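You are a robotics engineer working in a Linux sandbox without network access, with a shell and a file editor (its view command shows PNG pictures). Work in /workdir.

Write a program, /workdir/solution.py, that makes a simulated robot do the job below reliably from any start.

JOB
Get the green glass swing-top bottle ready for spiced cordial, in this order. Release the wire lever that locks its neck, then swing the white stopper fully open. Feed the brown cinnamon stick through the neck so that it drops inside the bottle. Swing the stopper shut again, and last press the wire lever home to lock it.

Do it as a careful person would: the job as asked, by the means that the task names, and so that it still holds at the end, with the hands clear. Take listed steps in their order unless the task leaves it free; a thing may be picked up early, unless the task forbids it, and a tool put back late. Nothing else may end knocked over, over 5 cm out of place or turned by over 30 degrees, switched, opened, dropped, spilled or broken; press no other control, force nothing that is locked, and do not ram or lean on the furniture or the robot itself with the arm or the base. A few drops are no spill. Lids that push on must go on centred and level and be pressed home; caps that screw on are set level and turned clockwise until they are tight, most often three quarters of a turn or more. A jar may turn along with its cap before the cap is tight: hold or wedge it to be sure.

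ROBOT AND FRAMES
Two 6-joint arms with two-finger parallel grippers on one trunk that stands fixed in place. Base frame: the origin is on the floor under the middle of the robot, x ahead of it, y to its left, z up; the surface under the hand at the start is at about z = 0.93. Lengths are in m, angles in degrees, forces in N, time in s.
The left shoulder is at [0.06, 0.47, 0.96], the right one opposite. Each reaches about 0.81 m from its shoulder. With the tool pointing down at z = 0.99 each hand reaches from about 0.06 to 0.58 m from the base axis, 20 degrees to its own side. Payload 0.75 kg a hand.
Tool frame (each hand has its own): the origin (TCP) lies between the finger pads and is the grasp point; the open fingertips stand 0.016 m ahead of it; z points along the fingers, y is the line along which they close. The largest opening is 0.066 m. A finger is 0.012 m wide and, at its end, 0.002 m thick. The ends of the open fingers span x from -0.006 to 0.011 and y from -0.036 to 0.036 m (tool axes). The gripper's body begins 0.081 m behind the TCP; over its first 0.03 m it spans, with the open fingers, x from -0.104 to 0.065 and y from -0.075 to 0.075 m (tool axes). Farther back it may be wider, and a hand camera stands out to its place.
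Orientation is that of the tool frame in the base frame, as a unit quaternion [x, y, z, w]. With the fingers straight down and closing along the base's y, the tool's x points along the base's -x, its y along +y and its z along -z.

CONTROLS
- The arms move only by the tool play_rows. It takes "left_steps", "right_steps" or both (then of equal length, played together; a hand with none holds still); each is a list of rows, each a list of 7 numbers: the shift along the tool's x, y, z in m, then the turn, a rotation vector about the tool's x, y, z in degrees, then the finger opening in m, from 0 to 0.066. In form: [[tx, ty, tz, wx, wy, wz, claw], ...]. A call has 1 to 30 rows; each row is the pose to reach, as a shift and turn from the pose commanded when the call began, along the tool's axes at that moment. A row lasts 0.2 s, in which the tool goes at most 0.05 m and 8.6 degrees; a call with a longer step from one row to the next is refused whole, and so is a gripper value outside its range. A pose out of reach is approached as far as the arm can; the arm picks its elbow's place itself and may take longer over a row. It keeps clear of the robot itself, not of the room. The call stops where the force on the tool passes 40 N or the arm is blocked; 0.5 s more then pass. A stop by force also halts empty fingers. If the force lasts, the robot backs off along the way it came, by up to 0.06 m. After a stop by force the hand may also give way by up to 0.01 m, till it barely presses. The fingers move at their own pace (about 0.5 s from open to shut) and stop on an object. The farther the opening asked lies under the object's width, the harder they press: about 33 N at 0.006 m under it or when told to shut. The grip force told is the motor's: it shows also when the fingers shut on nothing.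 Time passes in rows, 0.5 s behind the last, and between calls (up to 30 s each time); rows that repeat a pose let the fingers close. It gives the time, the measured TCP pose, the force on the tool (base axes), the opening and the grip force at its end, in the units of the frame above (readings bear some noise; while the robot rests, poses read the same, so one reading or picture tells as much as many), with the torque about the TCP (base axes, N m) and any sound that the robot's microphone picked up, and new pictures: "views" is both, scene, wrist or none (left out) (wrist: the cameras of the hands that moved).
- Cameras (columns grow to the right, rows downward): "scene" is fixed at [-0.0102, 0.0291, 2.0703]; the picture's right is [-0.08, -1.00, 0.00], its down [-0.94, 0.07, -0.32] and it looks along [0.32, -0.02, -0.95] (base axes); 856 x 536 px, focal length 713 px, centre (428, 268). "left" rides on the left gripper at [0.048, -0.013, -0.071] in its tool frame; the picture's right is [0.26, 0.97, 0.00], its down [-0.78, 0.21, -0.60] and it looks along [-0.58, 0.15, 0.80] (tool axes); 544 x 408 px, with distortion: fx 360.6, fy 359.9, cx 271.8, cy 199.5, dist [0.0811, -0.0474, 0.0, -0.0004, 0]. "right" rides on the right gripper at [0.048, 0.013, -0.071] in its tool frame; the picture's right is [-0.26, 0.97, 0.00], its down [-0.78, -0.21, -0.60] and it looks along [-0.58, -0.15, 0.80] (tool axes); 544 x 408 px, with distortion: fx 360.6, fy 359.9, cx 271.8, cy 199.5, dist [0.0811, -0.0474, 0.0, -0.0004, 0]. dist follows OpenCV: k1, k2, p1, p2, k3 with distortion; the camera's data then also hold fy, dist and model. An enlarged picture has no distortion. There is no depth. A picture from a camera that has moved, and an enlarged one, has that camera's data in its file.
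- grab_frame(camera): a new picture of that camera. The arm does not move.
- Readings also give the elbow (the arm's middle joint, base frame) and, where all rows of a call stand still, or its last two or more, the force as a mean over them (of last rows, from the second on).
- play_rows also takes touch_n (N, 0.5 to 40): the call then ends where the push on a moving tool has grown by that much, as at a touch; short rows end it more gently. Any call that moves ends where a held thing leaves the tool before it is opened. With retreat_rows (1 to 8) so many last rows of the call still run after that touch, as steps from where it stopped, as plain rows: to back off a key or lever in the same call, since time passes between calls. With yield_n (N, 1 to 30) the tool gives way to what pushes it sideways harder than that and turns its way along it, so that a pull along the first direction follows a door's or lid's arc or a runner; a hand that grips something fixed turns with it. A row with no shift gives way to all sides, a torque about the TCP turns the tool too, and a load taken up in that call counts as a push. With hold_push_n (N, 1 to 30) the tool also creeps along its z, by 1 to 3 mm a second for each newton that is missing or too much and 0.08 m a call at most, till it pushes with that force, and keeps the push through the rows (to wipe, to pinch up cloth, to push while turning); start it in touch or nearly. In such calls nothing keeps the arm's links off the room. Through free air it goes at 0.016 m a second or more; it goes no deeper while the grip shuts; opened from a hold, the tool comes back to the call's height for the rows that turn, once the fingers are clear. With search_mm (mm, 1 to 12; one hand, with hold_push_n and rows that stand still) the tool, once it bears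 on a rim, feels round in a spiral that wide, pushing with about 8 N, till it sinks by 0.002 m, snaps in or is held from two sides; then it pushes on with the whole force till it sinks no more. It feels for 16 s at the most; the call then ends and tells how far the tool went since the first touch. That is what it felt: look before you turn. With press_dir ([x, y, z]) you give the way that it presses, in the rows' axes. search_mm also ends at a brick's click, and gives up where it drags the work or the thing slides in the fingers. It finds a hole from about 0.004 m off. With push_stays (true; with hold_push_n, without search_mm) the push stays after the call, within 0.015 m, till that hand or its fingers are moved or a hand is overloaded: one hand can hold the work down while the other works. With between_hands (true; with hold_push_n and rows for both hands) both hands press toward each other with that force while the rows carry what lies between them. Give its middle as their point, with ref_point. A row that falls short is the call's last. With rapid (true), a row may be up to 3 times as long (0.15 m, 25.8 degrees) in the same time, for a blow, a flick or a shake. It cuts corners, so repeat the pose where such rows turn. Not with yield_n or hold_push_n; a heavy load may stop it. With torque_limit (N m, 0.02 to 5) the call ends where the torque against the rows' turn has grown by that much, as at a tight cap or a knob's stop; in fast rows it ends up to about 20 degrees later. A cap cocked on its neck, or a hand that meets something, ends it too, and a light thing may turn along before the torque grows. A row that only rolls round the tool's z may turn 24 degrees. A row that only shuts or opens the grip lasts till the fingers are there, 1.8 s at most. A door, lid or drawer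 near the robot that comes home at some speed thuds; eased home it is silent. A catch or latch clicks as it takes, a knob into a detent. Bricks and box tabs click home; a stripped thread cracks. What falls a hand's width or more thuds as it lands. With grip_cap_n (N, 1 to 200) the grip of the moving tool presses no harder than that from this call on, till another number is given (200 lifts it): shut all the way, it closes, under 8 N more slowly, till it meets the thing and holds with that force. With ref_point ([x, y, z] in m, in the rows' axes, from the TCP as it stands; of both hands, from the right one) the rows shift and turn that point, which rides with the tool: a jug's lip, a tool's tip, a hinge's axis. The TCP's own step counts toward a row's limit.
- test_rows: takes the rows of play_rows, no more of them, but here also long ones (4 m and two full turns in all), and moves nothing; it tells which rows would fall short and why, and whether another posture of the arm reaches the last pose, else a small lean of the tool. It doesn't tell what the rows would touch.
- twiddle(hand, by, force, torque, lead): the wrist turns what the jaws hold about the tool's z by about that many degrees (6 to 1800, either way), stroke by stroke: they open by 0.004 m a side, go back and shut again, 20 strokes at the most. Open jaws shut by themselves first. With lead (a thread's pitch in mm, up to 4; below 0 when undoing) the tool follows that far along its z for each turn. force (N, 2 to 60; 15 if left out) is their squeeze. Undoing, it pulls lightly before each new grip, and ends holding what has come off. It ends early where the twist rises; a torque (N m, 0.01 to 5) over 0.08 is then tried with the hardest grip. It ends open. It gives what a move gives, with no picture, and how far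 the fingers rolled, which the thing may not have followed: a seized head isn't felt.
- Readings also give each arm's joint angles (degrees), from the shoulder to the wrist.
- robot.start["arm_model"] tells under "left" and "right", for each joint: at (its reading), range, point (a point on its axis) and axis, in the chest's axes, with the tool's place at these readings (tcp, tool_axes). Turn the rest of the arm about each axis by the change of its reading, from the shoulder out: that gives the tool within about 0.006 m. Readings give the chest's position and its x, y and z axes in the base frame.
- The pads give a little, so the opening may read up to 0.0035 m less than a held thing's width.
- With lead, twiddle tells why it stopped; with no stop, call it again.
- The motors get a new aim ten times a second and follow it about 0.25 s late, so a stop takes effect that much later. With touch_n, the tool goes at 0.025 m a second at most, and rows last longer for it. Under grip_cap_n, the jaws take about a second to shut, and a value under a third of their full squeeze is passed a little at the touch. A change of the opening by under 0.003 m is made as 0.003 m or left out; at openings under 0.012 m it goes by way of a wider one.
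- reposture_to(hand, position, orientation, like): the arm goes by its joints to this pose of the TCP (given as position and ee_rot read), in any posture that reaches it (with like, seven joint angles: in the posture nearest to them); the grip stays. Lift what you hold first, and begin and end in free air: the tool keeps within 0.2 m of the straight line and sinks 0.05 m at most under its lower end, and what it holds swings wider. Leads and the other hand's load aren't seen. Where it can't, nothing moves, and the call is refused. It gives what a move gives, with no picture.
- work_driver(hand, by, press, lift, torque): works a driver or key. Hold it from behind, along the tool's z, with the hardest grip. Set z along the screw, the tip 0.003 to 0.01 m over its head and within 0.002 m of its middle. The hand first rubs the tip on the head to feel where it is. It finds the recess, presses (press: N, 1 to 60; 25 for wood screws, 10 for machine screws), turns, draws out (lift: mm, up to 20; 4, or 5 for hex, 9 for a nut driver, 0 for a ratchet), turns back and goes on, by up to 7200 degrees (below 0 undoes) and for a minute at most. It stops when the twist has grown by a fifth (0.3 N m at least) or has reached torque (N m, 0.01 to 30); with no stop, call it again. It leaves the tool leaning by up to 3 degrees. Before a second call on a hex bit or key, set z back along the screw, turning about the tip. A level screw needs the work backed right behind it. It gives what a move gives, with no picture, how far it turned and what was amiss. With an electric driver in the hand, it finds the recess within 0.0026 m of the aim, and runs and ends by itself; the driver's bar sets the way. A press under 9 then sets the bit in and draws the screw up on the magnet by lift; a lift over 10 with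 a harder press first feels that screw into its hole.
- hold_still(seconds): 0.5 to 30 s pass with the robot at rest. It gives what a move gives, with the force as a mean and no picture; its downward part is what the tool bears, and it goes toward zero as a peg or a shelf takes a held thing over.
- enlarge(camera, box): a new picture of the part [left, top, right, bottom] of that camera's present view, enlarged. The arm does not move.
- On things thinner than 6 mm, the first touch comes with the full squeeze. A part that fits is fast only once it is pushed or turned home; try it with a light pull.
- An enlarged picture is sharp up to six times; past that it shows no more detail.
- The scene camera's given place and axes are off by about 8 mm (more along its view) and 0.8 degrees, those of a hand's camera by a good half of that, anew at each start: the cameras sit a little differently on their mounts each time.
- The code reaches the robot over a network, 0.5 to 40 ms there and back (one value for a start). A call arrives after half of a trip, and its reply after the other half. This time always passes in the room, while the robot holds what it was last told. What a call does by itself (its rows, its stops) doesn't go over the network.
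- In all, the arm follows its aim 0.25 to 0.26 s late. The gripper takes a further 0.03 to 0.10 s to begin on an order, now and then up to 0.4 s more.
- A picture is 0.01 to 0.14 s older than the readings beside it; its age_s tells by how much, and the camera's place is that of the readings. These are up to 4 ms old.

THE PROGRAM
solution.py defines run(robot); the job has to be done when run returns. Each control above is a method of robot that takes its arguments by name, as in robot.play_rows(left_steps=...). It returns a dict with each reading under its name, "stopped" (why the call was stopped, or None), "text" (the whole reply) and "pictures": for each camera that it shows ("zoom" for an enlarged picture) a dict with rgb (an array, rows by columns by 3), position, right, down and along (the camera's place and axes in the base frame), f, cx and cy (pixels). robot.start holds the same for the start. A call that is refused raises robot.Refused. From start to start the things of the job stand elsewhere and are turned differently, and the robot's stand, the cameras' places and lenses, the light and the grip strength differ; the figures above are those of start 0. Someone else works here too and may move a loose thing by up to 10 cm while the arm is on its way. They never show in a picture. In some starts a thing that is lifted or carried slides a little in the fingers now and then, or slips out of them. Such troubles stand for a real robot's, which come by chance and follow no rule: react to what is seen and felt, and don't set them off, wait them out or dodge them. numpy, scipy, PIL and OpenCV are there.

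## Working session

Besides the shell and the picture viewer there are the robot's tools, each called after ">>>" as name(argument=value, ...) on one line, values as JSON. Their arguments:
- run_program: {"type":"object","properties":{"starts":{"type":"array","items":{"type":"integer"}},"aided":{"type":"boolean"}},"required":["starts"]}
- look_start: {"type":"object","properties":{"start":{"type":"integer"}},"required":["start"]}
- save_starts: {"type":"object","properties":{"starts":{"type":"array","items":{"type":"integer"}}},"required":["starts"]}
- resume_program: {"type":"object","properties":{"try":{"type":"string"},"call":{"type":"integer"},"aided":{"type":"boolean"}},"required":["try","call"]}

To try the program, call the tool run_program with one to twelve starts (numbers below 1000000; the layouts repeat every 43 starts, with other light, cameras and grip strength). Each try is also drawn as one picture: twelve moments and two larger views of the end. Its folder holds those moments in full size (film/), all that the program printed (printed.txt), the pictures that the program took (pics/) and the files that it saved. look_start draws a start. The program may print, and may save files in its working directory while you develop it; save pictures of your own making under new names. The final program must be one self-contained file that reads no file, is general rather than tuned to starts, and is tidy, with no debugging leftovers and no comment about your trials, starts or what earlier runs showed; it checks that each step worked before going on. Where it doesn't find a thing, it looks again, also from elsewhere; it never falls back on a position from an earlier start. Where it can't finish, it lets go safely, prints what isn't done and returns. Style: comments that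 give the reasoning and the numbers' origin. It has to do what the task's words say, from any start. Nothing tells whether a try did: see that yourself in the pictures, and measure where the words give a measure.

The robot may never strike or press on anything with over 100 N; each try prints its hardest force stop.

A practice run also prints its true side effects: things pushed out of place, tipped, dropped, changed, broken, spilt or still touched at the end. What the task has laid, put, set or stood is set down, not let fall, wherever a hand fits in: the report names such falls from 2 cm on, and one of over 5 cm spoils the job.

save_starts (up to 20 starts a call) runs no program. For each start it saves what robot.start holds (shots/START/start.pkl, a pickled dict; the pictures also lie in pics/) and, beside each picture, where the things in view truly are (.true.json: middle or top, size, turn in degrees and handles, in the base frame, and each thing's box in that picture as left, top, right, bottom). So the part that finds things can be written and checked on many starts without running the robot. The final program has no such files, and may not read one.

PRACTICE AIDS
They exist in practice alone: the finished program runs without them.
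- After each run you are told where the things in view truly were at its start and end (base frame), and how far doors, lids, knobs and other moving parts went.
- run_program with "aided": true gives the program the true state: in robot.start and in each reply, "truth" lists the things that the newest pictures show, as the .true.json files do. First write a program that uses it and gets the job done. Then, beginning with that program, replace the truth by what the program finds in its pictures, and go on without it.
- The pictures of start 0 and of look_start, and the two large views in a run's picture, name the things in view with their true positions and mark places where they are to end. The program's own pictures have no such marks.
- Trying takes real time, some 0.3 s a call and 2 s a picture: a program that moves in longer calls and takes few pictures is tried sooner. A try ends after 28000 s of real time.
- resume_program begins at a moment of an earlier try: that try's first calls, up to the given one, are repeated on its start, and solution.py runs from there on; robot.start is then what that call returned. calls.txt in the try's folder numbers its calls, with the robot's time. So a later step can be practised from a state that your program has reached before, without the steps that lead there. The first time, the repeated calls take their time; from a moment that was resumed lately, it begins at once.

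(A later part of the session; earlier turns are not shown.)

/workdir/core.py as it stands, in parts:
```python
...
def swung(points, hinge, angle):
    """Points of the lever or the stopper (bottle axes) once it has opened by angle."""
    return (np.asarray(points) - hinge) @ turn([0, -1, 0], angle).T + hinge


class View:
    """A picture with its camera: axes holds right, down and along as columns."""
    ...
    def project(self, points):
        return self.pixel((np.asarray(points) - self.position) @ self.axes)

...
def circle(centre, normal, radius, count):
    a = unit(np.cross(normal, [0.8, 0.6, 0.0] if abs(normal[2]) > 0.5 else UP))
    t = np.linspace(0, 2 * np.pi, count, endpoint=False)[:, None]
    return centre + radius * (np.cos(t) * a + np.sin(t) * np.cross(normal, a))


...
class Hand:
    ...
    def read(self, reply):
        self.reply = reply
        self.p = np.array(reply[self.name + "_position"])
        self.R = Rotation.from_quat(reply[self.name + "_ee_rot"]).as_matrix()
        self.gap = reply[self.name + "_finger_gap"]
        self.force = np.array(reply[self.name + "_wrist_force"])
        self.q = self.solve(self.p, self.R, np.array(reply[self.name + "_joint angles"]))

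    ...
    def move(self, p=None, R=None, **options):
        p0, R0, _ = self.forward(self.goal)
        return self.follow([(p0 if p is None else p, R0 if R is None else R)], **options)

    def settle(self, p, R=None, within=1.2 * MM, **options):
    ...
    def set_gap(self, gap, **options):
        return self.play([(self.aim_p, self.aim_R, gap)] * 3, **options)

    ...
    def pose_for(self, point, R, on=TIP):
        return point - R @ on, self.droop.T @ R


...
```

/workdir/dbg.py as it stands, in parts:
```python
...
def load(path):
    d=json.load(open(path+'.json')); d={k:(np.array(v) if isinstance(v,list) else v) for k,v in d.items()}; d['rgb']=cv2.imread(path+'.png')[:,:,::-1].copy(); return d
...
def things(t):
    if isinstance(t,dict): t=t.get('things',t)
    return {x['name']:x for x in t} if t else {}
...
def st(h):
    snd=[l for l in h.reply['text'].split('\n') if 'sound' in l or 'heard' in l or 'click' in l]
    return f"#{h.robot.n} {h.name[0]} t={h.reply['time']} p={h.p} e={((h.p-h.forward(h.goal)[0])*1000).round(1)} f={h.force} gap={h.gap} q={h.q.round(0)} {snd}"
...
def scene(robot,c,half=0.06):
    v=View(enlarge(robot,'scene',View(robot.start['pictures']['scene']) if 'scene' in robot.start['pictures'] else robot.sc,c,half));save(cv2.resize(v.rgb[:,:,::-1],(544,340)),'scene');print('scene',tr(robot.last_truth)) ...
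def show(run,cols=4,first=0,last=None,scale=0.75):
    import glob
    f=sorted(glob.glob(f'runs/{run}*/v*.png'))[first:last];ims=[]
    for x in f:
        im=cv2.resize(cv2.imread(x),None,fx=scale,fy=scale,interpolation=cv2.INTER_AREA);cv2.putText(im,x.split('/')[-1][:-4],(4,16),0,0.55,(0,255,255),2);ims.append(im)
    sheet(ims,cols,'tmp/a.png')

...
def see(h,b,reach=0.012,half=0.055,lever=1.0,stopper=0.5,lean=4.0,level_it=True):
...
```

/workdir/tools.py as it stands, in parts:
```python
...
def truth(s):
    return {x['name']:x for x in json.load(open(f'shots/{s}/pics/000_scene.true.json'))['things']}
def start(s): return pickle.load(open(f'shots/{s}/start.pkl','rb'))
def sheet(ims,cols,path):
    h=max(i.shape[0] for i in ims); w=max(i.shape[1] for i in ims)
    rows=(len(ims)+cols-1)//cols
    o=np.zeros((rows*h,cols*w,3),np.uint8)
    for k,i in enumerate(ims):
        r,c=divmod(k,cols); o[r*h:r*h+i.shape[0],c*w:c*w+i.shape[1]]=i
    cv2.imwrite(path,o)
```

```bash
cd /workdir; cat dbg.py; echo ------; cat solution.py; echo ------; cat tools.py; echo -----; cat t2.py; echo ----; cat t1.py
```

```text
from core import *
import core
from tools import *
np.set_printoptions(precision=4, suppress=True, linewidth=160)
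def load(path):
    d=json.load(open(path+'.json')); d={k:(np.array(v) if isinstance(v,list) else v) for k,v in d.items()}; d['rgb']=cv2.imread(path+'.png')[:,:,::-1].copy(); return d
def dots(im,uv,col=(0,255,0)):
    for p in np.reshape(uv,(-1,2)):
        if np.all(np.abs(p)<5000): cv2.circle(im,tuple(np.round(p).astype(int)),1,col,-1)
def things(t):
    if isinstance(t,dict): t=t.get('things',t)
    return {x['name']:x for x in t} if t else {}
def tr(t,short=0):
    T=things(t);o=''
    for k,n in (('apple bottle wire lever','lever'),('apple bottle stopper','stopper')):
        if k in T: o+=f" {n[0].upper()}{T[k]['now']:.0f}"
    for k in ('apple bottle','cinnamon stick')[:2-short]:
        if k in T: o+=f" {T[k]['centre']} y{T[k]['yaw']} t{T[k]['tilt']}"
    return o
def st(h):
    snd=[l for l in h.reply['text'].split('\n') if 'sound' in l or 'heard' in l or 'click' in l]
    return f"#{h.robot.n} {h.name[0]} t={h.reply['time']} p={h.p} e={((h.p-h.forward(h.goal)[0])*1000).round(1)} f={h.force} gap={h.gap} q={h.q.round(0)} {snd}"
CNT=[0]
def save(im,name):
    CNT[0]+=1;cv2.imwrite(f'v{CNT[0]:02d}_{name}.png',im)
def scene(robot,c,half=0.06):
    v=View(enlarge(robot,'scene',View(robot.start['pictures']['scene']) if 'scene' in robot.start['pictures'] else robot.sc,c,half));save(cv2.resize(v.rgb[:,:,::-1],(544,340)),'scene');print('scene',tr(robot.last_truth));return v
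def show(run,cols=4,first=0,last=None,scale=0.75):
    import glob
    f=sorted(glob.glob(f'runs/{run}*/v*.png'))[first:last];ims=[]
    for x in f:
        im=cv2.resize(cv2.imread(x),None,fx=scale,fy=scale,interpolation=cv2.INTER_AREA);cv2.putText(im,x.split('/')[-1][:-4],(4,16),0,0.55,(0,255,255),2);ims.append(im)
    sheet(ims,cols,'tmp/a.png')

def draw(view,b):
    im=view.rgb[:,:,::-1].copy()
    for (k,(p,d)),col in zip(outlines(view,b).items(),((255,255,0),(0,255,255),(255,0,255),(255,0,0),(0,255,0))):
        for u in view.project(b.at(p)): cv2.circle(im,tuple(np.round(u).astype(int)),1,col,-1)
    return im
def bs(b,short=0):
    if short: return f"tilt {np.degrees(b.axes[:2,2]).round(1)} psi {b.facing:.0f} L{b.lever:.0f} S{b.stopper:.0f} ={b.score:.2f}"
    return f"{b.origin} tilt {np.degrees(b.axes[:2,2]).round(1)} psi {b.facing:.1f} lev {b.lever:.1f} stop {b.stopper:.1f} S {b.score:.2f} "+' '.join(f'{k[:2]}{v*100:.0f}' for k,v in (b.match or {}).items())


import pickle,os,glob,sys
class Tape:
    """records replies; when resumed, replays those of the run named in tmp/resume.txt"""
    def __init__(self,robot):
        self.r=robot;self.Refused=robot.Refused;self.queue=[];self.n=0;self.last_truth=None
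        self.start=robot.start
        self.f=open('tape.pkl','wb')
        if robot.start['time']>0:
            name,call=open('/workdir/tmp/resume.txt').read().split()
            f=open(glob.glob(f'/workdir/runs/{name}*/tape.pkl')[0],'rb');items=[]
            try:
                while True: items.append(pickle.load(f))
            except EOFError: pass
            self.start=items[0];self.queue=items[1:int(call)+1]
            assert abs(self.queue[-1][1].get('time',robot.start['time'])-robot.start['time'])<0.3
            self.out=sys.stdout;sys.stdout=open(os.devnull,'w')
        pickle.dump(self.start,self.f);self.f.flush()
    def __getattr__(self,name):
        def call(**kw):
            if self.queue:
                n,rep=self.queue.pop(0)
                if not self.queue: sys.stdout=self.out;print('-- live from call',self.n+2)
                assert n==name,(n,name,self.n)
            else: rep=getattr(self.r,name)(**kw)
            self.n+=1;pickle.dump((name,rep),self.f);self.f.flush()
            if rep.get('truth'): self.last_truth=rep['truth']
            return rep
        return call
def see(h,b,reach=0.012,half=0.055,lever=1.0,stopper=0.5,lean=4.0,level_it=True):
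    v=h.look(b.at([0,0,-0.018]),half);n=fit_bottle(v,b,reach,lean,lever,stopper)
    if not h.robot.queue: pickle.dump((v,b,dict(reach=reach,lean=lean,lever=lever,stopper=stopper),things(h.robot.last_truth)),open(f'look{CNT[0]+1:02d}.pkl','wb'))
    if n is None: save(v.rgb[:,:,::-1],h.name);raise Trouble('no fit')
    save(draw(v,n),h.name)
    print(f'#{h.robot.n} v{CNT[0]}',h.name[0],'d',((n.origin-b.origin)*1000).round(1),bs(n,1),tr(h.robot.last_truth,1))
    if n.score<0.22 or np.linalg.norm(n.origin-b.origin)>reach+0.012: raise Trouble('bad fit')
    if level_it:
        fix=upright(n.axes[:,2]).T;h.droop=fix@h.droop
        n.origin=h.p+fix@(n.origin-h.p);n.axes=fix@n.axes
    return n
------
import sys
sys.path.insert(0,'/workdir')
from dbg import *
def goto(h,p,R):
    q=h.postures(p,R)[1];h.reposture(p,R,h.solve(p,R,q));print(st(h))
def run(robot):
    robot=Tape(robot)
    T=things(robot.start['truth']);b=T['apple bottle'];c=np.array([*b['centre'][:2],RING_Z]);psi=wrap(b['yaw']-90)
    L,R=Hand(robot,'left'),Hand(robot,'right')
    for h in (L,R): print(h.calibrate(h.lens),h.cam_place)
    A=tool_axes(psi-45,0);bl=Bottle(c,turn(UP,psi))
    goto(L,*L.pose_for(bl.origin-UP*0.04-A[:,2]*0.14,A))
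    for d,reach in ((0.11,0.035),(0.045,0.015)):
        L.settle(*L.pose_for(bl.origin-UP*0.065-A[:,2]*d,A))
        bl=see(L,bl,reach)
    L.settle(*L.pose_for(bl.origin-UP*0.065,A,[0.0028,0,0.004]),step=0.01);print(st(L));bl=see(L,bl)
    L.set_gap(0.0);print(st(L));bl=see(L,bl);scene(robot,c)
    A=tool_axes(psi+125,0,-90);br=Bottle(c,turn(UP,psi));z=A[:,2]
    corner=np.array([-0.0022,0.033,0.016])
    goto(R,*R.pose_for(br.at([0.024,0,-0.04])-z*0.12,A,corner))
    for d,reach in ((0.08,0.035),(0.02,0.015)):
        R.settle(*R.pose_for(br.at([0.024,-0.002,-0.047])-z*d,A,corner))
        br=see(R,br,reach)
    R.settle(*R.pose_for(br.at([0.0228,-0.002,-0.047]),A,corner),step=0.006);print(st(R));br=see(R,br);scene(robot,c)
    for x,zz in ((0.0235,-0.041),(0.026,-0.036),(0.028,-0.028),(0.029,-0.018),(0.029,-0.008),(0.029,-0.003)):
        R.move(*R.pose_for(br.at([x,-0.002,zz]),A,corner),step=0.003,free=False);print(zz,st(R));L.read(R.reply);print(L.force);br=see(R,br,lever=15)
    R.move(*R.pose_for(br.at([0.029,-0.002,-0.012])-z*0.03,A,corner),step=0.01);br=see(R,br,lever=15);scene(robot,c)
    R.move(*R.pose_for(br.at([0.029,-0.002,-0.012]),A,corner),step=0.01)
    R.move(*R.pose_for(br.at([0.029,-0.002,0.003]),A,corner),step=0.004,free=False);br=see(R,br,lever=15)
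    R.move(*R.pose_for(br.at([0.029,-0.002,-0.012])-z*0.04,A,corner),step=0.01)
    G=np.array([0.0028,0,0.010])
    def pinch(angle,back=0.0):
        return R.pose_for(br.at(swung([0,-back,0.008],STOPPER_HINGE,angle)),br.axes@turn([0,-1,0],angle)@tool_axes(90,0,0),G)
    for d in (0.07,0.025):
        R.settle(*pinch(0,d));print(st(R));br=see(R,br,0.02)
    R.settle(*pinch(0),step=0.006,gap=0.05);print(st(R));br=see(R,br)
    R.set_gap(0.0,grip_cap_n=15);print(st(R));br=see(R,br);scene(robot,c)
    for a0,a1 in ((0,20),(20,50),(50,90),(90,120),(120,135)):
        R.follow([pinch(a) for a in np.arange(a0+5,a1+1,5)],free=False);print(a1,st(R));L.read(R.reply);print(L.force)
        br.stopper=a1;br=see(R,br,stopper=12,level_it=False)
    R.set_gap(0.035);br=see(R,br,stopper=5);scene(robot,c)
    R.move(*pinch(130,0.03),step=0.01);R.set_gap(0.066);br=see(R,br,stopper=5)
    R.settle(*pinch(130,0.02),gap=0.032);br=see(R,br,stopper=5)
    R.settle(*pinch(130),step=0.006);print(st(R));br=see(R,br)
    R.set_gap(0.0);print(st(R))
    for a0,a1 in ((130,20),(20,-5)):
        R.follow([pinch(a) for a in np.arange(a0-5,a1-1,-5)],free=False);print(a1,st(R))
        br.stopper=max(a1,0);br=see(R,br,stopper=12,level_it=False)
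    R.set_gap(0.04);R.move(*pinch(0,0.06),step=0.01);br=see(R,br,stopper=5)
    A=br.axes@tool_axes(125,0,-90);z=A[:,2]
    corner=np.array([-0.0022,0.002,0.016])
    def press(angle,back=0.0,inward=0.005):
        bar=swung([0.027,0,-0.0409],LEVER_HINGE,angle)
        return R.pose_for(br.at(bar+[-inward,0,0.004])-z*back,A,corner)
    R.settle(*press(68,0.04),gap=0.066);br=see(R,br)
    R.settle(*press(68,0.015),gap=0.066);br=see(R,br)
    R.settle(*press(68),gap=0.0,step=0.006);print(st(R));br=see(R,br);scene(robot,c)
    for a in (40,20,10,0,-7,-14,-21):
        R.move(*press(a),step=0.003,free=False);print(a,st(R));L.read(R.reply);print(L.force);br.lever=max(a,0);br=see(R,br,lever=10,level_it=False)
        if things(robot.last_truth)['apple bottle wire lever']['now']<0.5:break
    scene(robot,c);print(R.reply['text'][-300:])
    R.move(*press(10,0.03),step=0.01);br=see(R,br,lever=10)
------
import json,pickle,numpy as np,cv2
import functools
@functools.lru_cache(None)
def truth(s):
    return {x['name']:x for x in json.load(open(f'shots/{s}/pics/000_scene.true.json'))['things']}
def start(s): return pickle.load(open(f'shots/{s}/start.pkl','rb'))
def sheet(ims,cols,path):
    h=max(i.shape[0] for i in ims); w=max(i.shape[1] for i in ims)
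    rows=(len(ims)+cols-1)//cols
    o=np.zeros((rows*h,cols*w,3),np.uint8)
    for k,i in enumerate(ims):
        r,c=divmod(k,cols); o[r*h:r*h+i.shape[0],c*w:c*w+i.shape[1]]=i
    cv2.imwrite(path,o)
-----
from dbg import *
import time
for s in range(60):
    v=View(start(s)['pictures']['scene']);T=truth(s);t0=time.time()
    b=np.array(T['apple bottle']['centre']);k=np.array(T['cinnamon stick']['centre'])
    C=cap_candidates(v);t1=time.time();K=stick_candidates(v)
    print(s,' '.join(f"{c[0]:.2f}{'*' if np.hypot(*(c[1]-b)[:2])<0.04 else ''}" for c in C[:4]),'|',' '.join(f"{c[0]:.2f}{'*' if np.hypot(*(c[1]-k)[:2])<0.05 else ''}" for c in K[:3]),((K[0][1]-k)*1000)[:2].round(),round((K[0][2]-T['cinnamon stick']['yaw'])%180-90), f'{t1-t0:.1f} {time.time()-t1:.1f}' if s==0 else '')
----
from dbg import *
import time,glob
L=[(f'runs/005_start0/pics/{k}_zoom',0) for k in ('002','004','007','009')]
L+=[(f[:-4],31) for f in sorted(glob.glob('runs/006_start31/pics/*zoom.png'))[4:10:2]]
L+=[(sorted(glob.glob('runs/008_start16/pics/*zoom.png'))[0][:-4],16)]
L+=[(f[:-4],23) for f in sorted(glob.glob('runs/011_start23/pics/*zoom.png'))]
L+=[(f'runs/009_start16/pics/{k}_zoom',16) for k in ('005','008','015','018','022','029','034')]
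L+=[(f'runs/007_start{s}/pics/001_zoom',s) for s in (1,4,17,39)]
if __name__=='__main__':
  ims=[];out=[]
  for p,s in L:
    v=View(load(p));t=truth(s)['apple bottle'];c0=np.array([*t['centre'][:2],RING_Z]);t0=time.time()
    far=v.depth(c0)>0.5
    b=fit_bottle(v,Bottle(c0,turn(UP,t['yaw']-90)),0.035,lean=0.5 if far else 4)
    if b is None: print(p,'none');continue
    print(s,((b.origin-c0)*1000).round(1),bs(b)[24:],wrap(t['yaw']-90),round(time.time()-t0,2));out.append((v,b))
    im=draw(v,b)
    if far: u=v.project(b.origin).astype(int);im=im[max(0,u[1]-200):u[1]+200,u[0]-270:u[0]+270]
    ims.append(im)
  sheet(ims[7:16],3,'tmp/a.png');pickle.dump(out,open('tmp/fits.pkl','wb'))
```

```bash
cd /workdir; sed -n 248,285p core.py; python3 -c "
from tools import *
import numpy as np
for s in range(43):
    T=truth(s);b=T['apple bottle'];k=T['cinnamon stick']
    print(s,b['centre'][:2],round((b['yaw']-90+180)%360-180),'|',k['centre'][:2],round((k['yaw']+180)%180-90),'d',round(np.hypot(*(np.array(b['centre'][:2])-k['centre'][:2])),3))
print(list(truth(0)))
print(start(0)['arm_model']['right']['range'])
"
```

```text
def glass_outline(eye):
    """The two sides of neck, shoulder and body, as far as they have a silhouette from eye."""
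    points, runs = [np.zeros((0, 3))], [np.zeros((0, 3))]
    for (r0, z0), (r1, z1) in zip(GLASS_PROFILE, GLASS_PROFILE[1:]):
        cosine = (r0 + (r1 - r0) * (eye[2] - z0) / (z1 - z0)) / np.hypot(eye[0], eye[1])
        for side in (-1, 1) if abs(cosine) < 0.9 else ():
            out = level(heading(eye) + side * np.degrees(np.arccos(cosine)))
            p, d = wire_points(np.array([out * r0 + UP * z0, out * r1 + UP * z1]), 2.0 * MM)
            points.append(p)
            runs.append(d)
    return np.vstack(points), np.vstack(runs)


def wire_outline(corners, eye):
    points, runs = wire_points(corners, 2 * MM)
    side = np.cross(runs, unit(points - eye))
    keep = np.linalg.norm(side, axis=1) > 0.3 * MM
    side = unit(side[keep]) * WIRE_HALF
    return np.vstack([points[keep] + side, points[keep] - side]), np.vstack([runs[keep]] * 2)


def behind_cap(points, eye):
    path = points[:, None] + unit(eye - points)[:, None] * np.arange(0, 70, 2)[:, None] * MM
    return ((np.hypot(path[..., 0], path[..., 1]) < CAP_R + 0.5 * MM) & (path[..., 2] > -MM) & (path[..., 2] < CAP_H)).any(1)


def outlines(view, bottle):
    """What should show of the bottle: name -> (points in the bottle's axes, what each looks for in features())."""
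    eye = (view.position - bottle.origin) @ bottle.axes
    to_stopper = lambda p: swung(p, STOPPER_HINGE, -bottle.stopper)
    parts = {"glass": glass_outline(eye), "lever": wire_outline(swung(LEVER_WIRE, LEVER_HINGE, bottle.lever), eye),
             "bail": wire_outline(swung(BAIL_WIRE, STOPPER_HINGE, bottle.stopper), eye)}
    for name, (points, runs) in parts.items():
        keep = ~behind_cap(to_stopper(points), to_stopper(eye))
        parts[name] = points[keep], runs[keep]
    for name, (points, runs) in zip(("cap", "gasket", "red"), (cap_outline(to_stopper(eye)), *gasket_outline(to_stopper(eye)))):
        parts[name] = swung(points, STOPPER_HINGE, bottle.stopper), swung(runs, 0, bottle.stopper)
0 [0.353, -0.032] 167 | [0.425, -0.225] -50 d 0.206
1 [0.456, 0.004] -94 | [0.587, -0.15] 72 d 0.202
2 [0.524, 0.045] 152 | [0.508, -0.29] -25 d 0.335
3 [0.443, 0.006] 63 | [0.588, -0.197] 36 d 0.249
4 [0.441, 0.074] 64 | [0.29, -0.15] 79 d 0.27
5 [0.477, 0.023] -114 | [0.339, -0.175] -55 d 0.241
6 [0.525, 0.093] -116 | [0.428, -0.141] 9 d 0.253
7 [0.447, 0.037] -85 | [0.619, -0.159] 34 d 0.261
8 [0.356, 0.039] 169 | [0.349, -0.121] -87 d 0.16
9 [0.493, 0.072] 117 | [0.502, -0.36] -80 d 0.432
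10 [0.497, -0.004] 70 | [0.565, -0.178] -54 d 0.187
11 [0.439, 0.075] 115 | [0.363, -0.246] 81 d 0.33
12 [0.395, 0.108] -174 | [0.367, -0.173] 67 d 0.282
13 [0.53, 0.085] -162 | [0.511, -0.207] 75 d 0.293
14 [0.541, 0.049] -26 | [0.342, -0.082] -50 d 0.238
15 [0.42, 0.06] -81 | [0.523, -0.219] 18 d 0.297
16 [0.384, 0.006] 158 | [0.451, -0.047] -90 d 0.085
17 [0.625, 0.127] 18 | [0.476, -0.239] 51 d 0.395
18 [0.581, 0.136] 52 | [0.481, -0.104] 51 d 0.26
19 [0.428, -0.019] 100 | [0.373, -0.118] 41 d 0.113
20 [0.356, 0.086] -120 | [0.343, -0.163] -51 d 0.249
21 [0.45, 0.005] 146 | [0.427, -0.273] 59 d 0.279
22 [0.343, 0.081] -148 | [0.462, -0.067] 11 d 0.19
23 [0.372, 0.021] -10 | [0.459, -0.055] 56 d 0.116
24 [0.494, 0.043] 152 | [0.459, -0.124] 44 d 0.171
25 [0.454, 0.046] -17 | [0.424, -0.174] -50 d 0.222
26 [0.619, 0.158] 120 | [0.503, -0.039] -45 d 0.229
27 [0.497, 0.011] 94 | [0.443, -0.097] 37 d 0.121
28 [0.487, 0.077] 169 | [0.558, -0.228] 26 d 0.313
29 [0.388, -0.059] -75 | [0.378, -0.236] 55 d 0.177
30 [0.51, 0.124] 106 | [0.433, -0.23] -28 d 0.362
31 [0.372, -0.018] -131 | [0.574, -0.117] -89 d 0.225
32 [0.458, 0.027] 60 | [0.402, -0.078] 33 d 0.119
33 [0.384, 0.095] 57 | [0.404, -0.189] 11 d 0.285
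34 [0.51, 0.086] -86 | [0.331, -0.269] -39 d 0.398
35 [0.49, 0.122] -180 | [0.332, -0.238] -22 d 0.393
36 [0.54, -0.048] 23 | [0.355, -0.072] -33 d 0.187
37 [0.498, 0.067] 142 | [0.637, -0.277] 31 d 0.371
38 [0.433, 0.036] 169 | [0.443, -0.094] 59 d 0.13
39 [0.587, -0.058] -7 | [0.355, -0.185] -89 d 0.264
40 [0.489, 0.017] 21 | [0.453, -0.095] 70 d 0.118
41 [0.456, 0.035] -28 | [0.555, -0.167] -53 d 0.225
42 [0.502, 0.07] -148 | [0.382, -0.156] 57 d 0.256
['apple bottle wire lever', 'apple bottle stopper', 'cinnamon stick', 'apple bottle', 'coffee mill crank', 'pistachio', 'grey bowl']
[[-175.0, 175.0], [-104.0, 70.0], [0.0, 0.0], [2.0, 178.0], [-175.0, 175.0], [-105.0, 126.0], [-175.0, 175.0]]
```

View /workdir/start0/pics/000_scene.png

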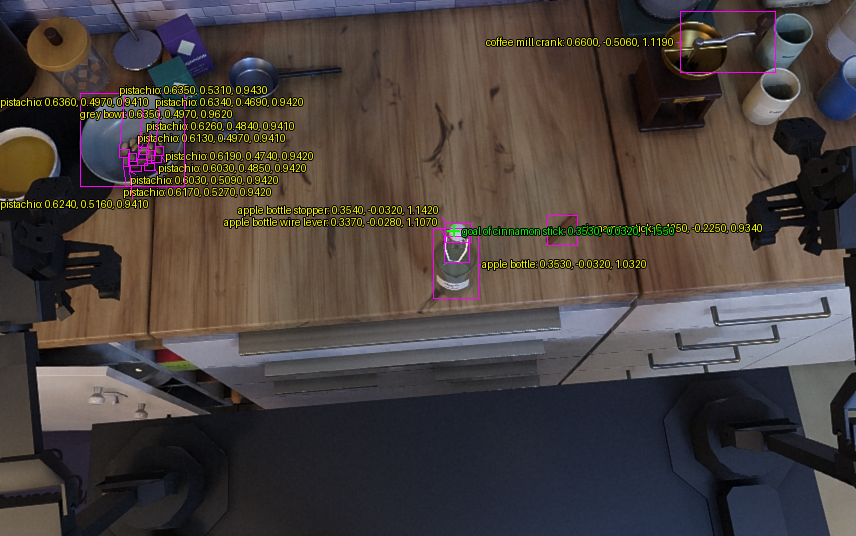

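```bash
cd /workdir; sed -n 286,322p core.py; ls runs; ls runs/015*/ | head -80; cat runs/015*/calls.txt | tail -5
```

```text
    shown = {}
    for name, (points, runs) in parts.items():
        uv = view.project(bottle.at(points))
        run = (view.project(bottle.at(points + runs)) - uv) / (view.scale(bottle.origin) * MM)
        length = np.linalg.norm(run, axis=1) + 1e-6
        tx, ty = run.T / length
        wanted = np.stack([0 * tx, 0 * tx, 1 + 0 * tx] if name == "red" else [ty * ty - tx * tx, -2 * tx * ty, 0 * tx], 1)
        keep = view.inside(uv, 3)
        if keep.any():
            shown[name] = points[keep], (wanted * np.minimum(length, 1)[:, None] * PART_WEIGHT[name])[keep]
    return shown


def features(view, px):
    """Per pixel the edge's direction (as a doubled angle; any clear edge counts near 1) and its redness."""
    smooth = view.smooth(0.7)
    colour = np.log(smooth + 20)
    gx, gy = cv2.Sobel(colour, -1, 1, 0, scale=0.125), cv2.Sobel(colour, -1, 0, 1, scale=0.125)
    xx, xy, yy = (gx * gx).sum(2), (gx * gy).sum(2), (gy * gy).sum(2)
    strength = np.sqrt(xx + yy)
    gain = 1 / ((strength + 1e-6) * (strength + 0.06))
    red = np.clip((redness(smooth) - 0.15) / 0.3, 0, 1)
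    return np.stack([(xx - yy) * gain, 2 * xy * gain, red - cv2.GaussianBlur(red, (0, 0), 3 * px)], -1)


def scan(view, field, guess, reach, lean, count):
    """Slide the outlines over the picture at several distances and leans; gives the best few poses."""
    pivot = guess.at(PIVOT)
    px, depth, middle = view.scale(pivot) * MM, view.depth(pivot), view.project(pivot)
    shrink = min(1.0, 1.3 / px)
    small = cv2.GaussianBlur(cv2.resize(field, None, fx=shrink, fy=shrink, interpolation=cv2.INTER_AREA), (0, 0), 0.8)
    at = (np.stack(np.indices(small.shape[:2])[::-1], -1) + 0.5) / shrink - 0.5
    points, wanted = (np.vstack(v) for v in zip(*outlines(view, guess).values()))
    near = points[:, 2] > -60 * MM
    steps = int(np.ceil(0.7 * reach / depth / 0.05))
    half, tried, scores = 90, [], []
    for stretch in np.linspace(-0.7, 0.7, 2 * steps + 1) * reach / depth:
004_start0
005_start0
006_start31
007_start1
007_start14
007_start17
007_start23
007_start36
007_start39
007_start4
007_start9
008_start16
009_start16
010_start16
011_start23
012_start23
013_start23
014_start23
015_start23
calls.txt
film
film.png
look31.pkl
look32.pkl
look33.pkl
look34.pkl
look35.pkl
look36.pkl
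look37.pkl
look38.pkl
look39.pkl
look41.pkl
look42.pkl
pics
printed.txt
solution.py
tape.pkl
v01_left.png
v02_left.png
v03_left.png
v04_left.png
v05_scene.png
v06_right.png
v07_right.png
v08_right.png
v09_scene.png
v10_right.png
v11_right.png
v12_right.png
v13_right.png
v14_right.png
v15_right.png
v16_right.png
v17_scene.png
v18_right.png
v19_right.png
v20_right.png
v21_right.png
v22_right.png
v23_scene.png
v24_right.png
v25_right.png
v26_right.png
v27_right.png
v28_right.png
v29_right.png
v30_scene.png
v31_right.png
v32_right.png
v33_right.png
v34_right.png
v35_right.png
v36_right.png
v37_right.png
v38_right.png
v39_right.png
v40_scene.png
v41_right.png
v42_right.png
105 127.8 s enlarge
106 129.9 s play_rows
107 129.9 s enlarge
108 132.8 s play_rows
109 132.8 s enlarge
```

```bash
cd /workdir; tail -42 runs/015*/printed.txt | cut -c1-200; cat tmp/resume.txt; sed -n 80,92p runs/015*/calls.txt
```

```text
-- live from call 79
#78 v31 r d [ 0.5 -2.4 -0. ] tilt [1.3 1.2] psi -12 L59 S128 =0.58  L60 S130 [0.374, 0.019, 1.033] y81.0 t1
   settle [-0.7 -1.4  1.3] [-0.2 -0.5  1.4] [-0.8  0.3  0.8]
#82 v32 r d [-0.3  0.5  1.3] tilt [-3.9 -0.7] psi -11 L59 S125 =0.50  L60 S130 [0.374, 0.019, 1.033] y81.0 t1
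   settle [-0.4 -0.5  0.7]
#83 r t=96.7 p=[0.3353 0.0156 1.1315] e=[-0.4 -0.5  0.7] f=[ -7.3 -11.   -0.5] gap=0.0324 q=[ 51.   7.   0. 105. -58. -34. -84.] []
#84 v33 r d [-0.1  0.  -0.4] tilt [-0.2 -0.3] psi -12 L59 S125 =0.47  L60 S130 [0.374, 0.019, 1.033] y81.0 t1
#85 r t=98.8 p=[0.3357 0.0161 1.1308] e=[ 0. -0. -0.] f=[ -6.1 -10.8  -0.1] gap=0.0223 q=[ 51.   7.  -0. 105. -58. -34. -84.] []
20 #87 r t=107.3 p=[0.3659 0.0114 1.1494] e=[-1.5  1.2  5.3] f=[-10.6  -7.8   0.3] gap=0.022 q=[ 47.   9.  -0.  99. -65. -36.  33.] []
#88 v34 r d [-1.2  1.8  2.9] tilt [ 4.6 -0.9] psi -9 L59 S21 =0.44  L60 S22 [0.374, 0.019, 1.033] y81.0 t1
-5 #89 r t=110.3 p=[0.3754 0.0098 1.146 ] e=[ 1.5 -0.7  5.7] f=[-8.6 -6.8  2.1] gap=0.0216 q=[ 45.  11.  -0.  97. -68. -39.  65.] ['heard: thud']
#90 v35 r d [1.8 1.4 1.9] tilt [4.3 1.2] psi -9 L58 S-1 =0.46  L60 S-0 [0.374, 0.019, 1.033] y81.0 t1
#93 v36 r d [ 1.2 -0.6  0.5] tilt [4.9 0.5] psi -8 L58 S-1 =0.53  L58 S0 [0.374, 0.019, 1.033] y81.0 t1
   settle [-1.1  1.   1.2] [-0.  -0.1  0.4]
#96 v37 r d [1.4 1.7 1.8] tilt [ 0.4 -1.2] psi -11 L58 S-1 =0.56  L58 S-0 [0.374, 0.019, 1.033] y81.0 t1
   settle [ 0.5 -1.4  0.7] [ 0.9 -0.2 -0.6]
#99 v38 r d [-1.8  0.5 -0.8] tilt [ 0.9 -0.8] psi -13 L59 S-1 =0.54  L58 S-0 [0.374, 0.019, 1.033] y81.0 t1
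   settle [ 0.1 -0.1 -1.4] [ 0.4  1.2 -1. ] [-0.5  1.4 -7.5] [-2.1  1.1 -5.4]
#103 r t=127.4 p=[0.4107 0.0054 1.1331] e=[-2.1  1.1 -5.4] f=[-20.7  -9.7 -15.9] gap=0.0036 q=[ 34.  39.   0.  55. -92. -83.  -2.] []
#104 v39 r d [-18.8   5.4   5.3] tilt [-0.1 -3.5] psi -15 L58 S-1 =0.25  L60 S-0 [0.374, 0.017, 1.037] y80.0 t3
scene  L60 S-0 [0.374, 0.017, 1.037] y80.0 t3 [0.459, -0.055, 0.934] y146.0 t0
40 #106 r t=129.9 p=[0.4079 0.0032 1.1286] e=[10.5 -4.8  3.2] f=[25.3 12.8  0.2] gap=0.004 q=[ 34.  37.  -0.  62. -85. -82. -10.] []
[-1.4  0.3  2.8]
#107 v41 r d [-0.6 -1.8 -1.8] tilt [ 4.8 -2.9] psi -12 L61 S-0 =0.28  L60 S-0 [0.372, 0.017, 1.034] y80.0 t3
20 #108 r t=132.8 p=[0.4075 0.0014 1.1185] e=[15.  -8.5  9.7] f=[20.7  7.4  0.5] gap=0.004 q=[ 34.  37.   0.  65. -84. -82. -13.] []
[-2.3  0.7  2.7]
#109 v42 r d [  8.6  -4.5 -13.1] tilt [ 6.1 -2.3] psi -13 L-7 S-0 =0.18  L43 S-0 [0.371, 0.016, 1.034] y79.0 t4
Traceback (most recent call last):
  File "solution.py", line 59, in run
    R.move(*press(a),step=0.003,free=False);print(a,st(R));L.read(R.reply);print(L.force);br.lever=max(a,0);br=see(R,br,lever=10,level_it=False)
                                                                                                               ~~~^^^^^^^^^^^^^^^^^^^^^^^^^^^^^^
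  File "/workdir/dbg.py", line 79, in see
    if n.score<0.22 or np.linalg.norm(n.origin-b.origin)>reach+0.012: raise Trouble('bad fit')
                                                                      ^^^^^^^^^^^^^^^^^^^^^^^^
core.Trouble: bad fit
014 78
80 93.9 s play_rows
81 94.8 s play_rows
82 94.8 s enlarge
83 96.7 s play_rows
84 96.7 s enlarge
85 98.8 s play_rows
86 105.3 s play_rows
87 107.3 s play_rows
88 107.3 s enlarge
89 110.3 s play_rows
90 110.3 s enlarge
91 112.7 s play_rows
92 114.6 s play_rows
```

```bash
cd /workdir; python3 - <<'E'
s=open('solution.py').read()
i=s.index("    R.settle(*press(68),gap=0.0")
s=s[:i]+'''    corner=np.array([-0.0022,0.033,0.016])
    def press(angle,back=0.0,down=0.0):
        bar=swung([0.027,0,-0.0409],LEVER_HINGE,angle)
        return R.pose_for(br.at(bar+[-0.005,0,0.008-down])-z*back,A,corner)
    R.settle(*press(68,0.02));br=see(R,br)
    R.settle(*press(68),step=0.006);print(st(R));br=see(R,br);scene(robot,c)
    for a,d in ((40,0),(20,0),(0,0),(0,.004),(0,.008),(0,.012),(0,.016),(0,.02)):
        R.move(*press(a,0,d),step=0.003,free=False);print(a,d,st(R));L.read(R.reply);print(L.force);br.lever=max(a,0);br=see(R,br,lever=10,level_it=False)
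        if things(robot.last_truth)['apple bottle wire lever']['now']<0.5:break
    scene(robot,c);print(R.reply['text'][-300:])
    R.move(*press(10,0.03),step=0.01);br=see(R,br,lever=10)
    L.read(R.reply);L.set_gap(0.066);L.move(L.p-L.R[:,2]*0.08);R.move(*press(10,0.1))
'''
open('solution.py','w').write(s)
E
echo "015 99" > tmp/resume.txt
```

```text
(no output)
```

>>> resume_program(try="015_start23", call=99, aided=true)

```text
start 23: the program ran to its end; ended at 151 s after 22 calls; force stops 0; side effects: none; picture: runs/016_start23/film.png
truly, at the start (base frame, m): apple bottle wire lever middle [0.388, 0.018, 1.107], turned to -0.0 degrees (shut 0.0, open 60.0); apple bottle stopper middle [0.371, 0.021, 1.142], turned to -0.0 degrees (shut 0.0, open 130.0); cinnamon stick middle [0.459, -0.055, 0.934], turned 146.0 degrees; apple bottle middle [0.372, 0.021, 1.032], turned 80.0 degrees; coffee mill crank middle [0.66, -0.506, 1.119], turned to -0.0 degrees (shut 0.0, open 360.0); pistachio middle [0.613, 0.497, 0.941], turned -86.0 degrees; pistachio middle [0.619, 0.474, 0.942], turned -68.0 degrees; pistachio middle [0.617, 0.527, 0.942], turned 174.0 degrees; pistachio middle [0.626, 0.484, 0.941], turned -33.0 degrees; grey bowl middle [0.635, 0.497, 0.962], turned 0.0 degrees; pistachio middle [0.624, 0.516, 0.941], turned -148.0 degrees; pistachio middle [0.634, 0.469, 0.942], turned 30.0 degrees; pistachio middle [0.636, 0.497, 0.941], turned 92.0 degrees; grounds cup middle [0.636, -0.45, 0.967], turned -90.0 degrees; coffee mill middle [0.66, -0.45, 1.011], turned -90.0 degrees; pistachio middle [0.635, 0.531, 0.943], turned 116.0 degrees
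truly, at the end (base frame, m): apple bottle wire lever middle [0.391, 0.016, 1.107], turned to -0.0 degrees (shut 0.0, open 60.0); apple bottle stopper middle [0.374, 0.019, 1.142], turned to -0.0 degrees (shut 0.0, open 130.0); cinnamon stick middle [0.459, -0.055, 0.934], turned 146.0 degrees; apple bottle middle [0.374, 0.019, 1.032], turned 80.0 degrees; drawer unit top drawer middle [0.469, 0.068, 0.762], slid to 0.0 (shut 0.0, open 0.4); coffee mill middle [0.66, -0.45, 1.011], turned -90.0 degrees; grounds cup middle [0.636, -0.45, 0.967], turned -90.0 degrees
truly, parts that move: apple bottle wire lever turns from 0 (shut) to 60 (open) degrees: -0 at the start, -0 to 59.7 on the way, -0 at the end; apple bottle stopper turns from 0 (shut) to 130 (open) degrees: -0 at the start, -0 to 130 on the way, -0 at the end; coffee mill crank turns from 0 (shut) to 360 (open) degrees: -0 at the start, -0 to -0 on the way, -0 at the end; drawer unit top drawer slides from 0 (shut) to 400 (open) mm: 0 at the start, 0 to 0 on the way, 0 at the end
-- live from call 100
#99 v38 r d [-1.8  0.5 -0.8] tilt [ 0.9 -0.8] psi -13 L59 S-1 =0.54  L58 S-0 [0.374, 0.019, 1.033] y81.0 t1
   settle [ 2.7  3.5 -9.3] [ 0.3  1.  -2.2] [-0.4 -0.3  0.3]
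#103 v39 r d [ 0.9 -0.2  0.1] tilt [-0.2 -0.7] psi -12 L58 S-1 =0.49  L58 S-0 [0.374, 0.019, 1.033] y81.0 t1
   settle [-2.2 -2.9  7.9] [-0.3 -0.3  3.1] [-0.4  0.1  1.6] [-0.5  0.2  0.4]
#107 r t=139.3 p=[0.4132 0.0042 1.1737] e=[-0.5  0.2  0.4] f=[-9.3 -5.6 -0.7] gap=0.0659 q=[ 34.  38.  -0.  48. -91. -83.   3.] []
#108 v40 r d [-0.3 -0.3 -0. ] tilt [-1.4 -0.2] psi -12 L57 S-1 =0.33  L57 S-0 [0.374, 0.019, 1.033] y81.0 t1
scene  L57 S-0 [0.374, 0.019, 1.033] y81.0 t1 [0.459, -0.055, 0.934] y146.0 t0
40 0 #110 r t=141.4 p=[0.4165 0.0025 1.1555] e=[ 0.3 -0.4 -1.5] f=[2.3 2.7 4.2] gap=0.0659 q=[ 33.  39.   0.  51. -90. -84.   0.] []
[ 1.3 -0.1  2.2]
#111 v42 r d [ 1.6 -0.4 -0.5] tilt [0.5 1. ] psi -12 L43 S-0 =0.50  L40 S-0 [0.374, 0.019, 1.033] y81.0 t1
20 0 #112 r t=143.3 p=[0.416  0.0021 1.141 ] e=[ 0.9 -0.6 -3.2] f=[17.5 11.8  2.4] gap=0.0659 q=[ 33.  39.  -0.  54. -90. -83.  -3.] []
[ 0.8 -1.4  2.5]
#113 v43 r d [-0.7  0.5 -0.3] tilt [-1.1  2.5] psi -13 L26 S-1 =0.51  L18 S-0 [0.374, 0.019, 1.033] y81.0 t0
0 0 #114 r t=145.3 p=[0.4126 0.0023 1.129 ] e=[ 3.9 -0.8 -5. ] f=[22.9 12.7  2.9] gap=0.0655 q=[ 34.  38.   0.  57. -90. -83.  -6.] ['heard: click']
[-0.2 -1.5  1.4]
#115 v44 r d [ 0.2 -0.4 -0.3] tilt [0.2 2. ] psi -12 L6 S-1 =0.53  L-0 S-0 [0.373, 0.019, 1.033] y80.0 t1
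scene  L-0 S-0 [0.373, 0.019, 1.033] y80.0 t1 [0.459, -0.055, 0.934] y146.0 t0
inger_force: 0.1
right_joint angles: [33.6, 38.2, 0.0, 57.4, -89.6, -83.0, -5.5]
right_elbow: [0.253, -0.3411, 1.1592]
right joints allow a turn about the tool's z of: [180.0, -170.0]
chest position: [-0.0001, 0.0002, 0.96]
chest axes: [[1.0, 0.0, 0.0], [0.0, 1.0, 0.0], [0.0, 0.0, 1.0]]
heard: click
#118 v46 r d [ 1.2 -0.5  0.1] tilt [0.8 1.7] psi -12 L2 S-1 =0.57  L-0 S-0 [0.373, 0.019, 1.033] y80.0 t1
```

```bash
cd /workdir; python3 -c "
from dbg import *
show('016',3,38,46,0.8)"
```

```text
(no output)
```

View /workdir/tmp/a.png

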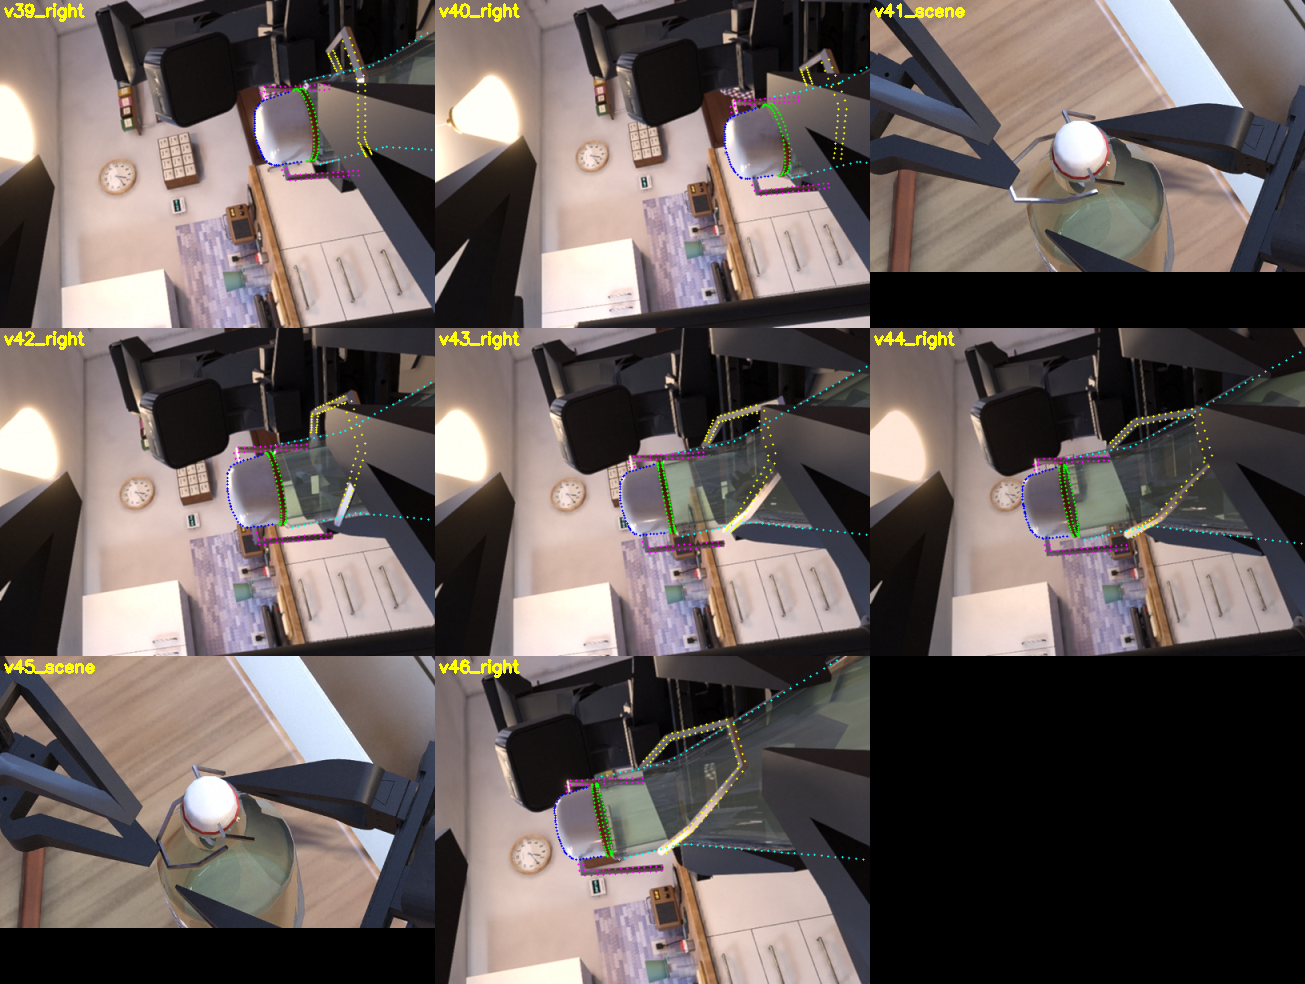

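```bash
cd /workdir; python3 -c "
from dbg import *
ims=[]
for s in (42,56,17,39,31,26):
    v=View(start(s)['pictures']['scene']);im=v.rgb[:,:,::-1].copy()
    for x in np.arange(0.3,0.81,0.1):
        for y in np.arange(-0.5,0.51,0.1):
            u=v.project(np.array([x,y,0.93]));cv2.circle(im,tuple(np.round(u).astype(int)),2,(0,255,255) if abs(y)>0.01 else (0,0,255),-1)
    cv2.putText(im,str(s),(5,380),0,1,(0,255,255),2)
    ims.append(cv2.resize(im[:400],None,fx=0.8,fy=0.8,interpolation=cv2.INTER_AREA))
sheet(ims,2,'tmp/a.png')"
```

```text
(no output)
```

View /workdir/tmp/a.png

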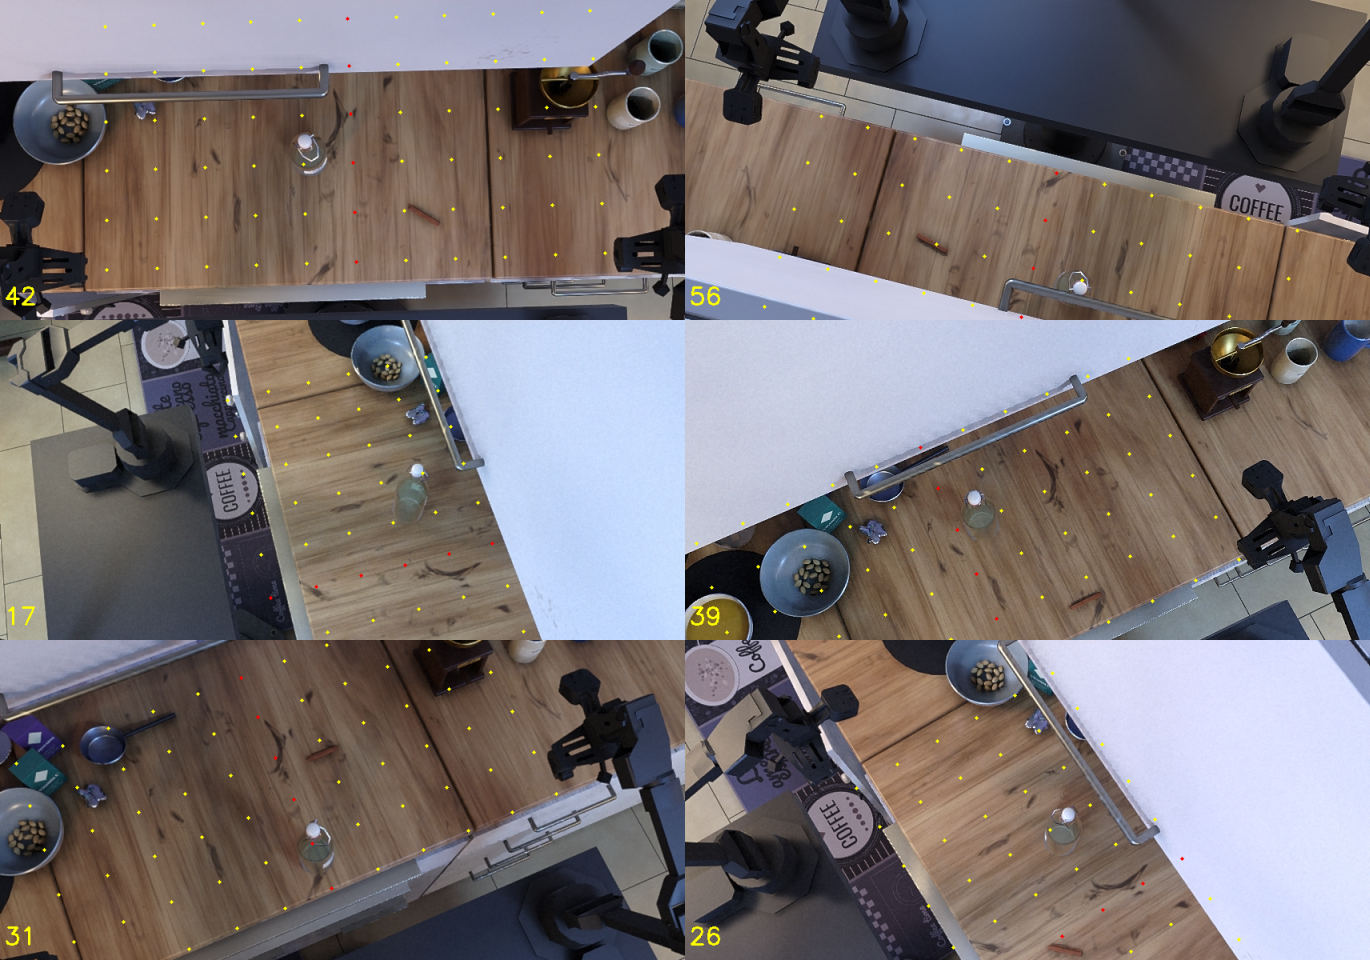

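```bash
cd /workdir; python3 - <<'E'
import pickle
f=open('runs/016_start23/tape.pkl','rb');it=[]
try:
    while True: it.append(pickle.load(f))
except EOFError: pass
for n,r in it[1:]:
    if n=='enlarge': print(list(r), r['text'][:300]);break
n,r=it[114];print(n,{k:v for k,v in r.items() if k not in('text','pictures','truth')})
n,r=it[1];print(n,r['text'][:200],r['time'])
from tools import *
print(truth(0)['cinnamon stick'],truth(0)['apple bottle'])
import numpy as np
P=np.array([start(s)['pictures']['scene']['position'] for s in range(60)]);print(P.min(0),P.max(0))
E
```

```text
['stopped', 'text', '2.22 times; it has an f, cx and cy of its own', 'truth', 'pictures'] 2.22 times; it has an f, cx and cy of its own
play_rows {'stopped': None, 'time': 145.3, 'left_position': [0.37, 0.0204, 1.0731], 'left_ee_rot': [0.339, 0.635, -0.312, 0.62], 'left_wrist_force': [-0.2, -1.5, 1.4], 'left_ft_torque': [0.0, 0.1, 0.04], 'left_finger_gap': 0.0536, 'left_finger_force': 31.4, 'left_joint angles': [55.8, 7.6, 0.0, 116.7, 1.9, -32.3, -3.1], 'left_elbow': [0.1157, 0.388, 1.2491], 'right_position': [0.4126, 0.0023, 1.129], 'right_ee_rot': [0.69, 0.162, -0.163, -0.686], 'right_wrist_force': [22.9, 12.7, 2.9], 'right_ft_torque': [-0.08, -0.06, 0.39], 'right_finger_gap': 0.0655, 'right_finger_force': 0.1, 'right_joint angles': [33.6, 38.2, 0.0, 57.4, -89.6, -83.0, -5.5], 'right_elbow': [0.253, -0.3411, 1.1592], "right joints allow a turn about the tool's z of": [180.0, -170.0], 'chest position': [-0.0001, 0.0002, 0.96], 'chest axes': [[1.0, 0.0, 0.0], [0.0, 1.0, 0.0], [0.0, 0.0, 1.0]], 'heard': 'click'}
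reposture_to time: 3.8
left_position: [0.2836, 0.1476, 1.0933]
left_ee_rot: [0.331, 0.634, -0.321, 0.621]
left_wrist_force: [5.6, -9.9, 0.8]
left_ft_torque: [0.29, 0.24, -0.01]
left_finger_gap: 0.0659
left_finger_ 3.8
{'name': 'cinnamon stick', 'centre': [0.425, -0.225, 0.934], 'size': [0.01, 0.07, 0.008], 'yaw': 40.0, 'tilt': 0, 'foot_top_z': [0.93, 0.938], 'box': [547, 215, 577, 245]} {'name': 'apple bottle', 'centre': [0.353, -0.032, 1.032], 'size': [0.068, 0.068, 0.205], 'yaw': -103.0, 'tilt': 0, 'foot_top_z': [0.93, 1.135], 'box': [433, 228, 478, 298]}
[-0.0788 -0.3363  2.0354] [0.6127 0.2798 2.1417]
```

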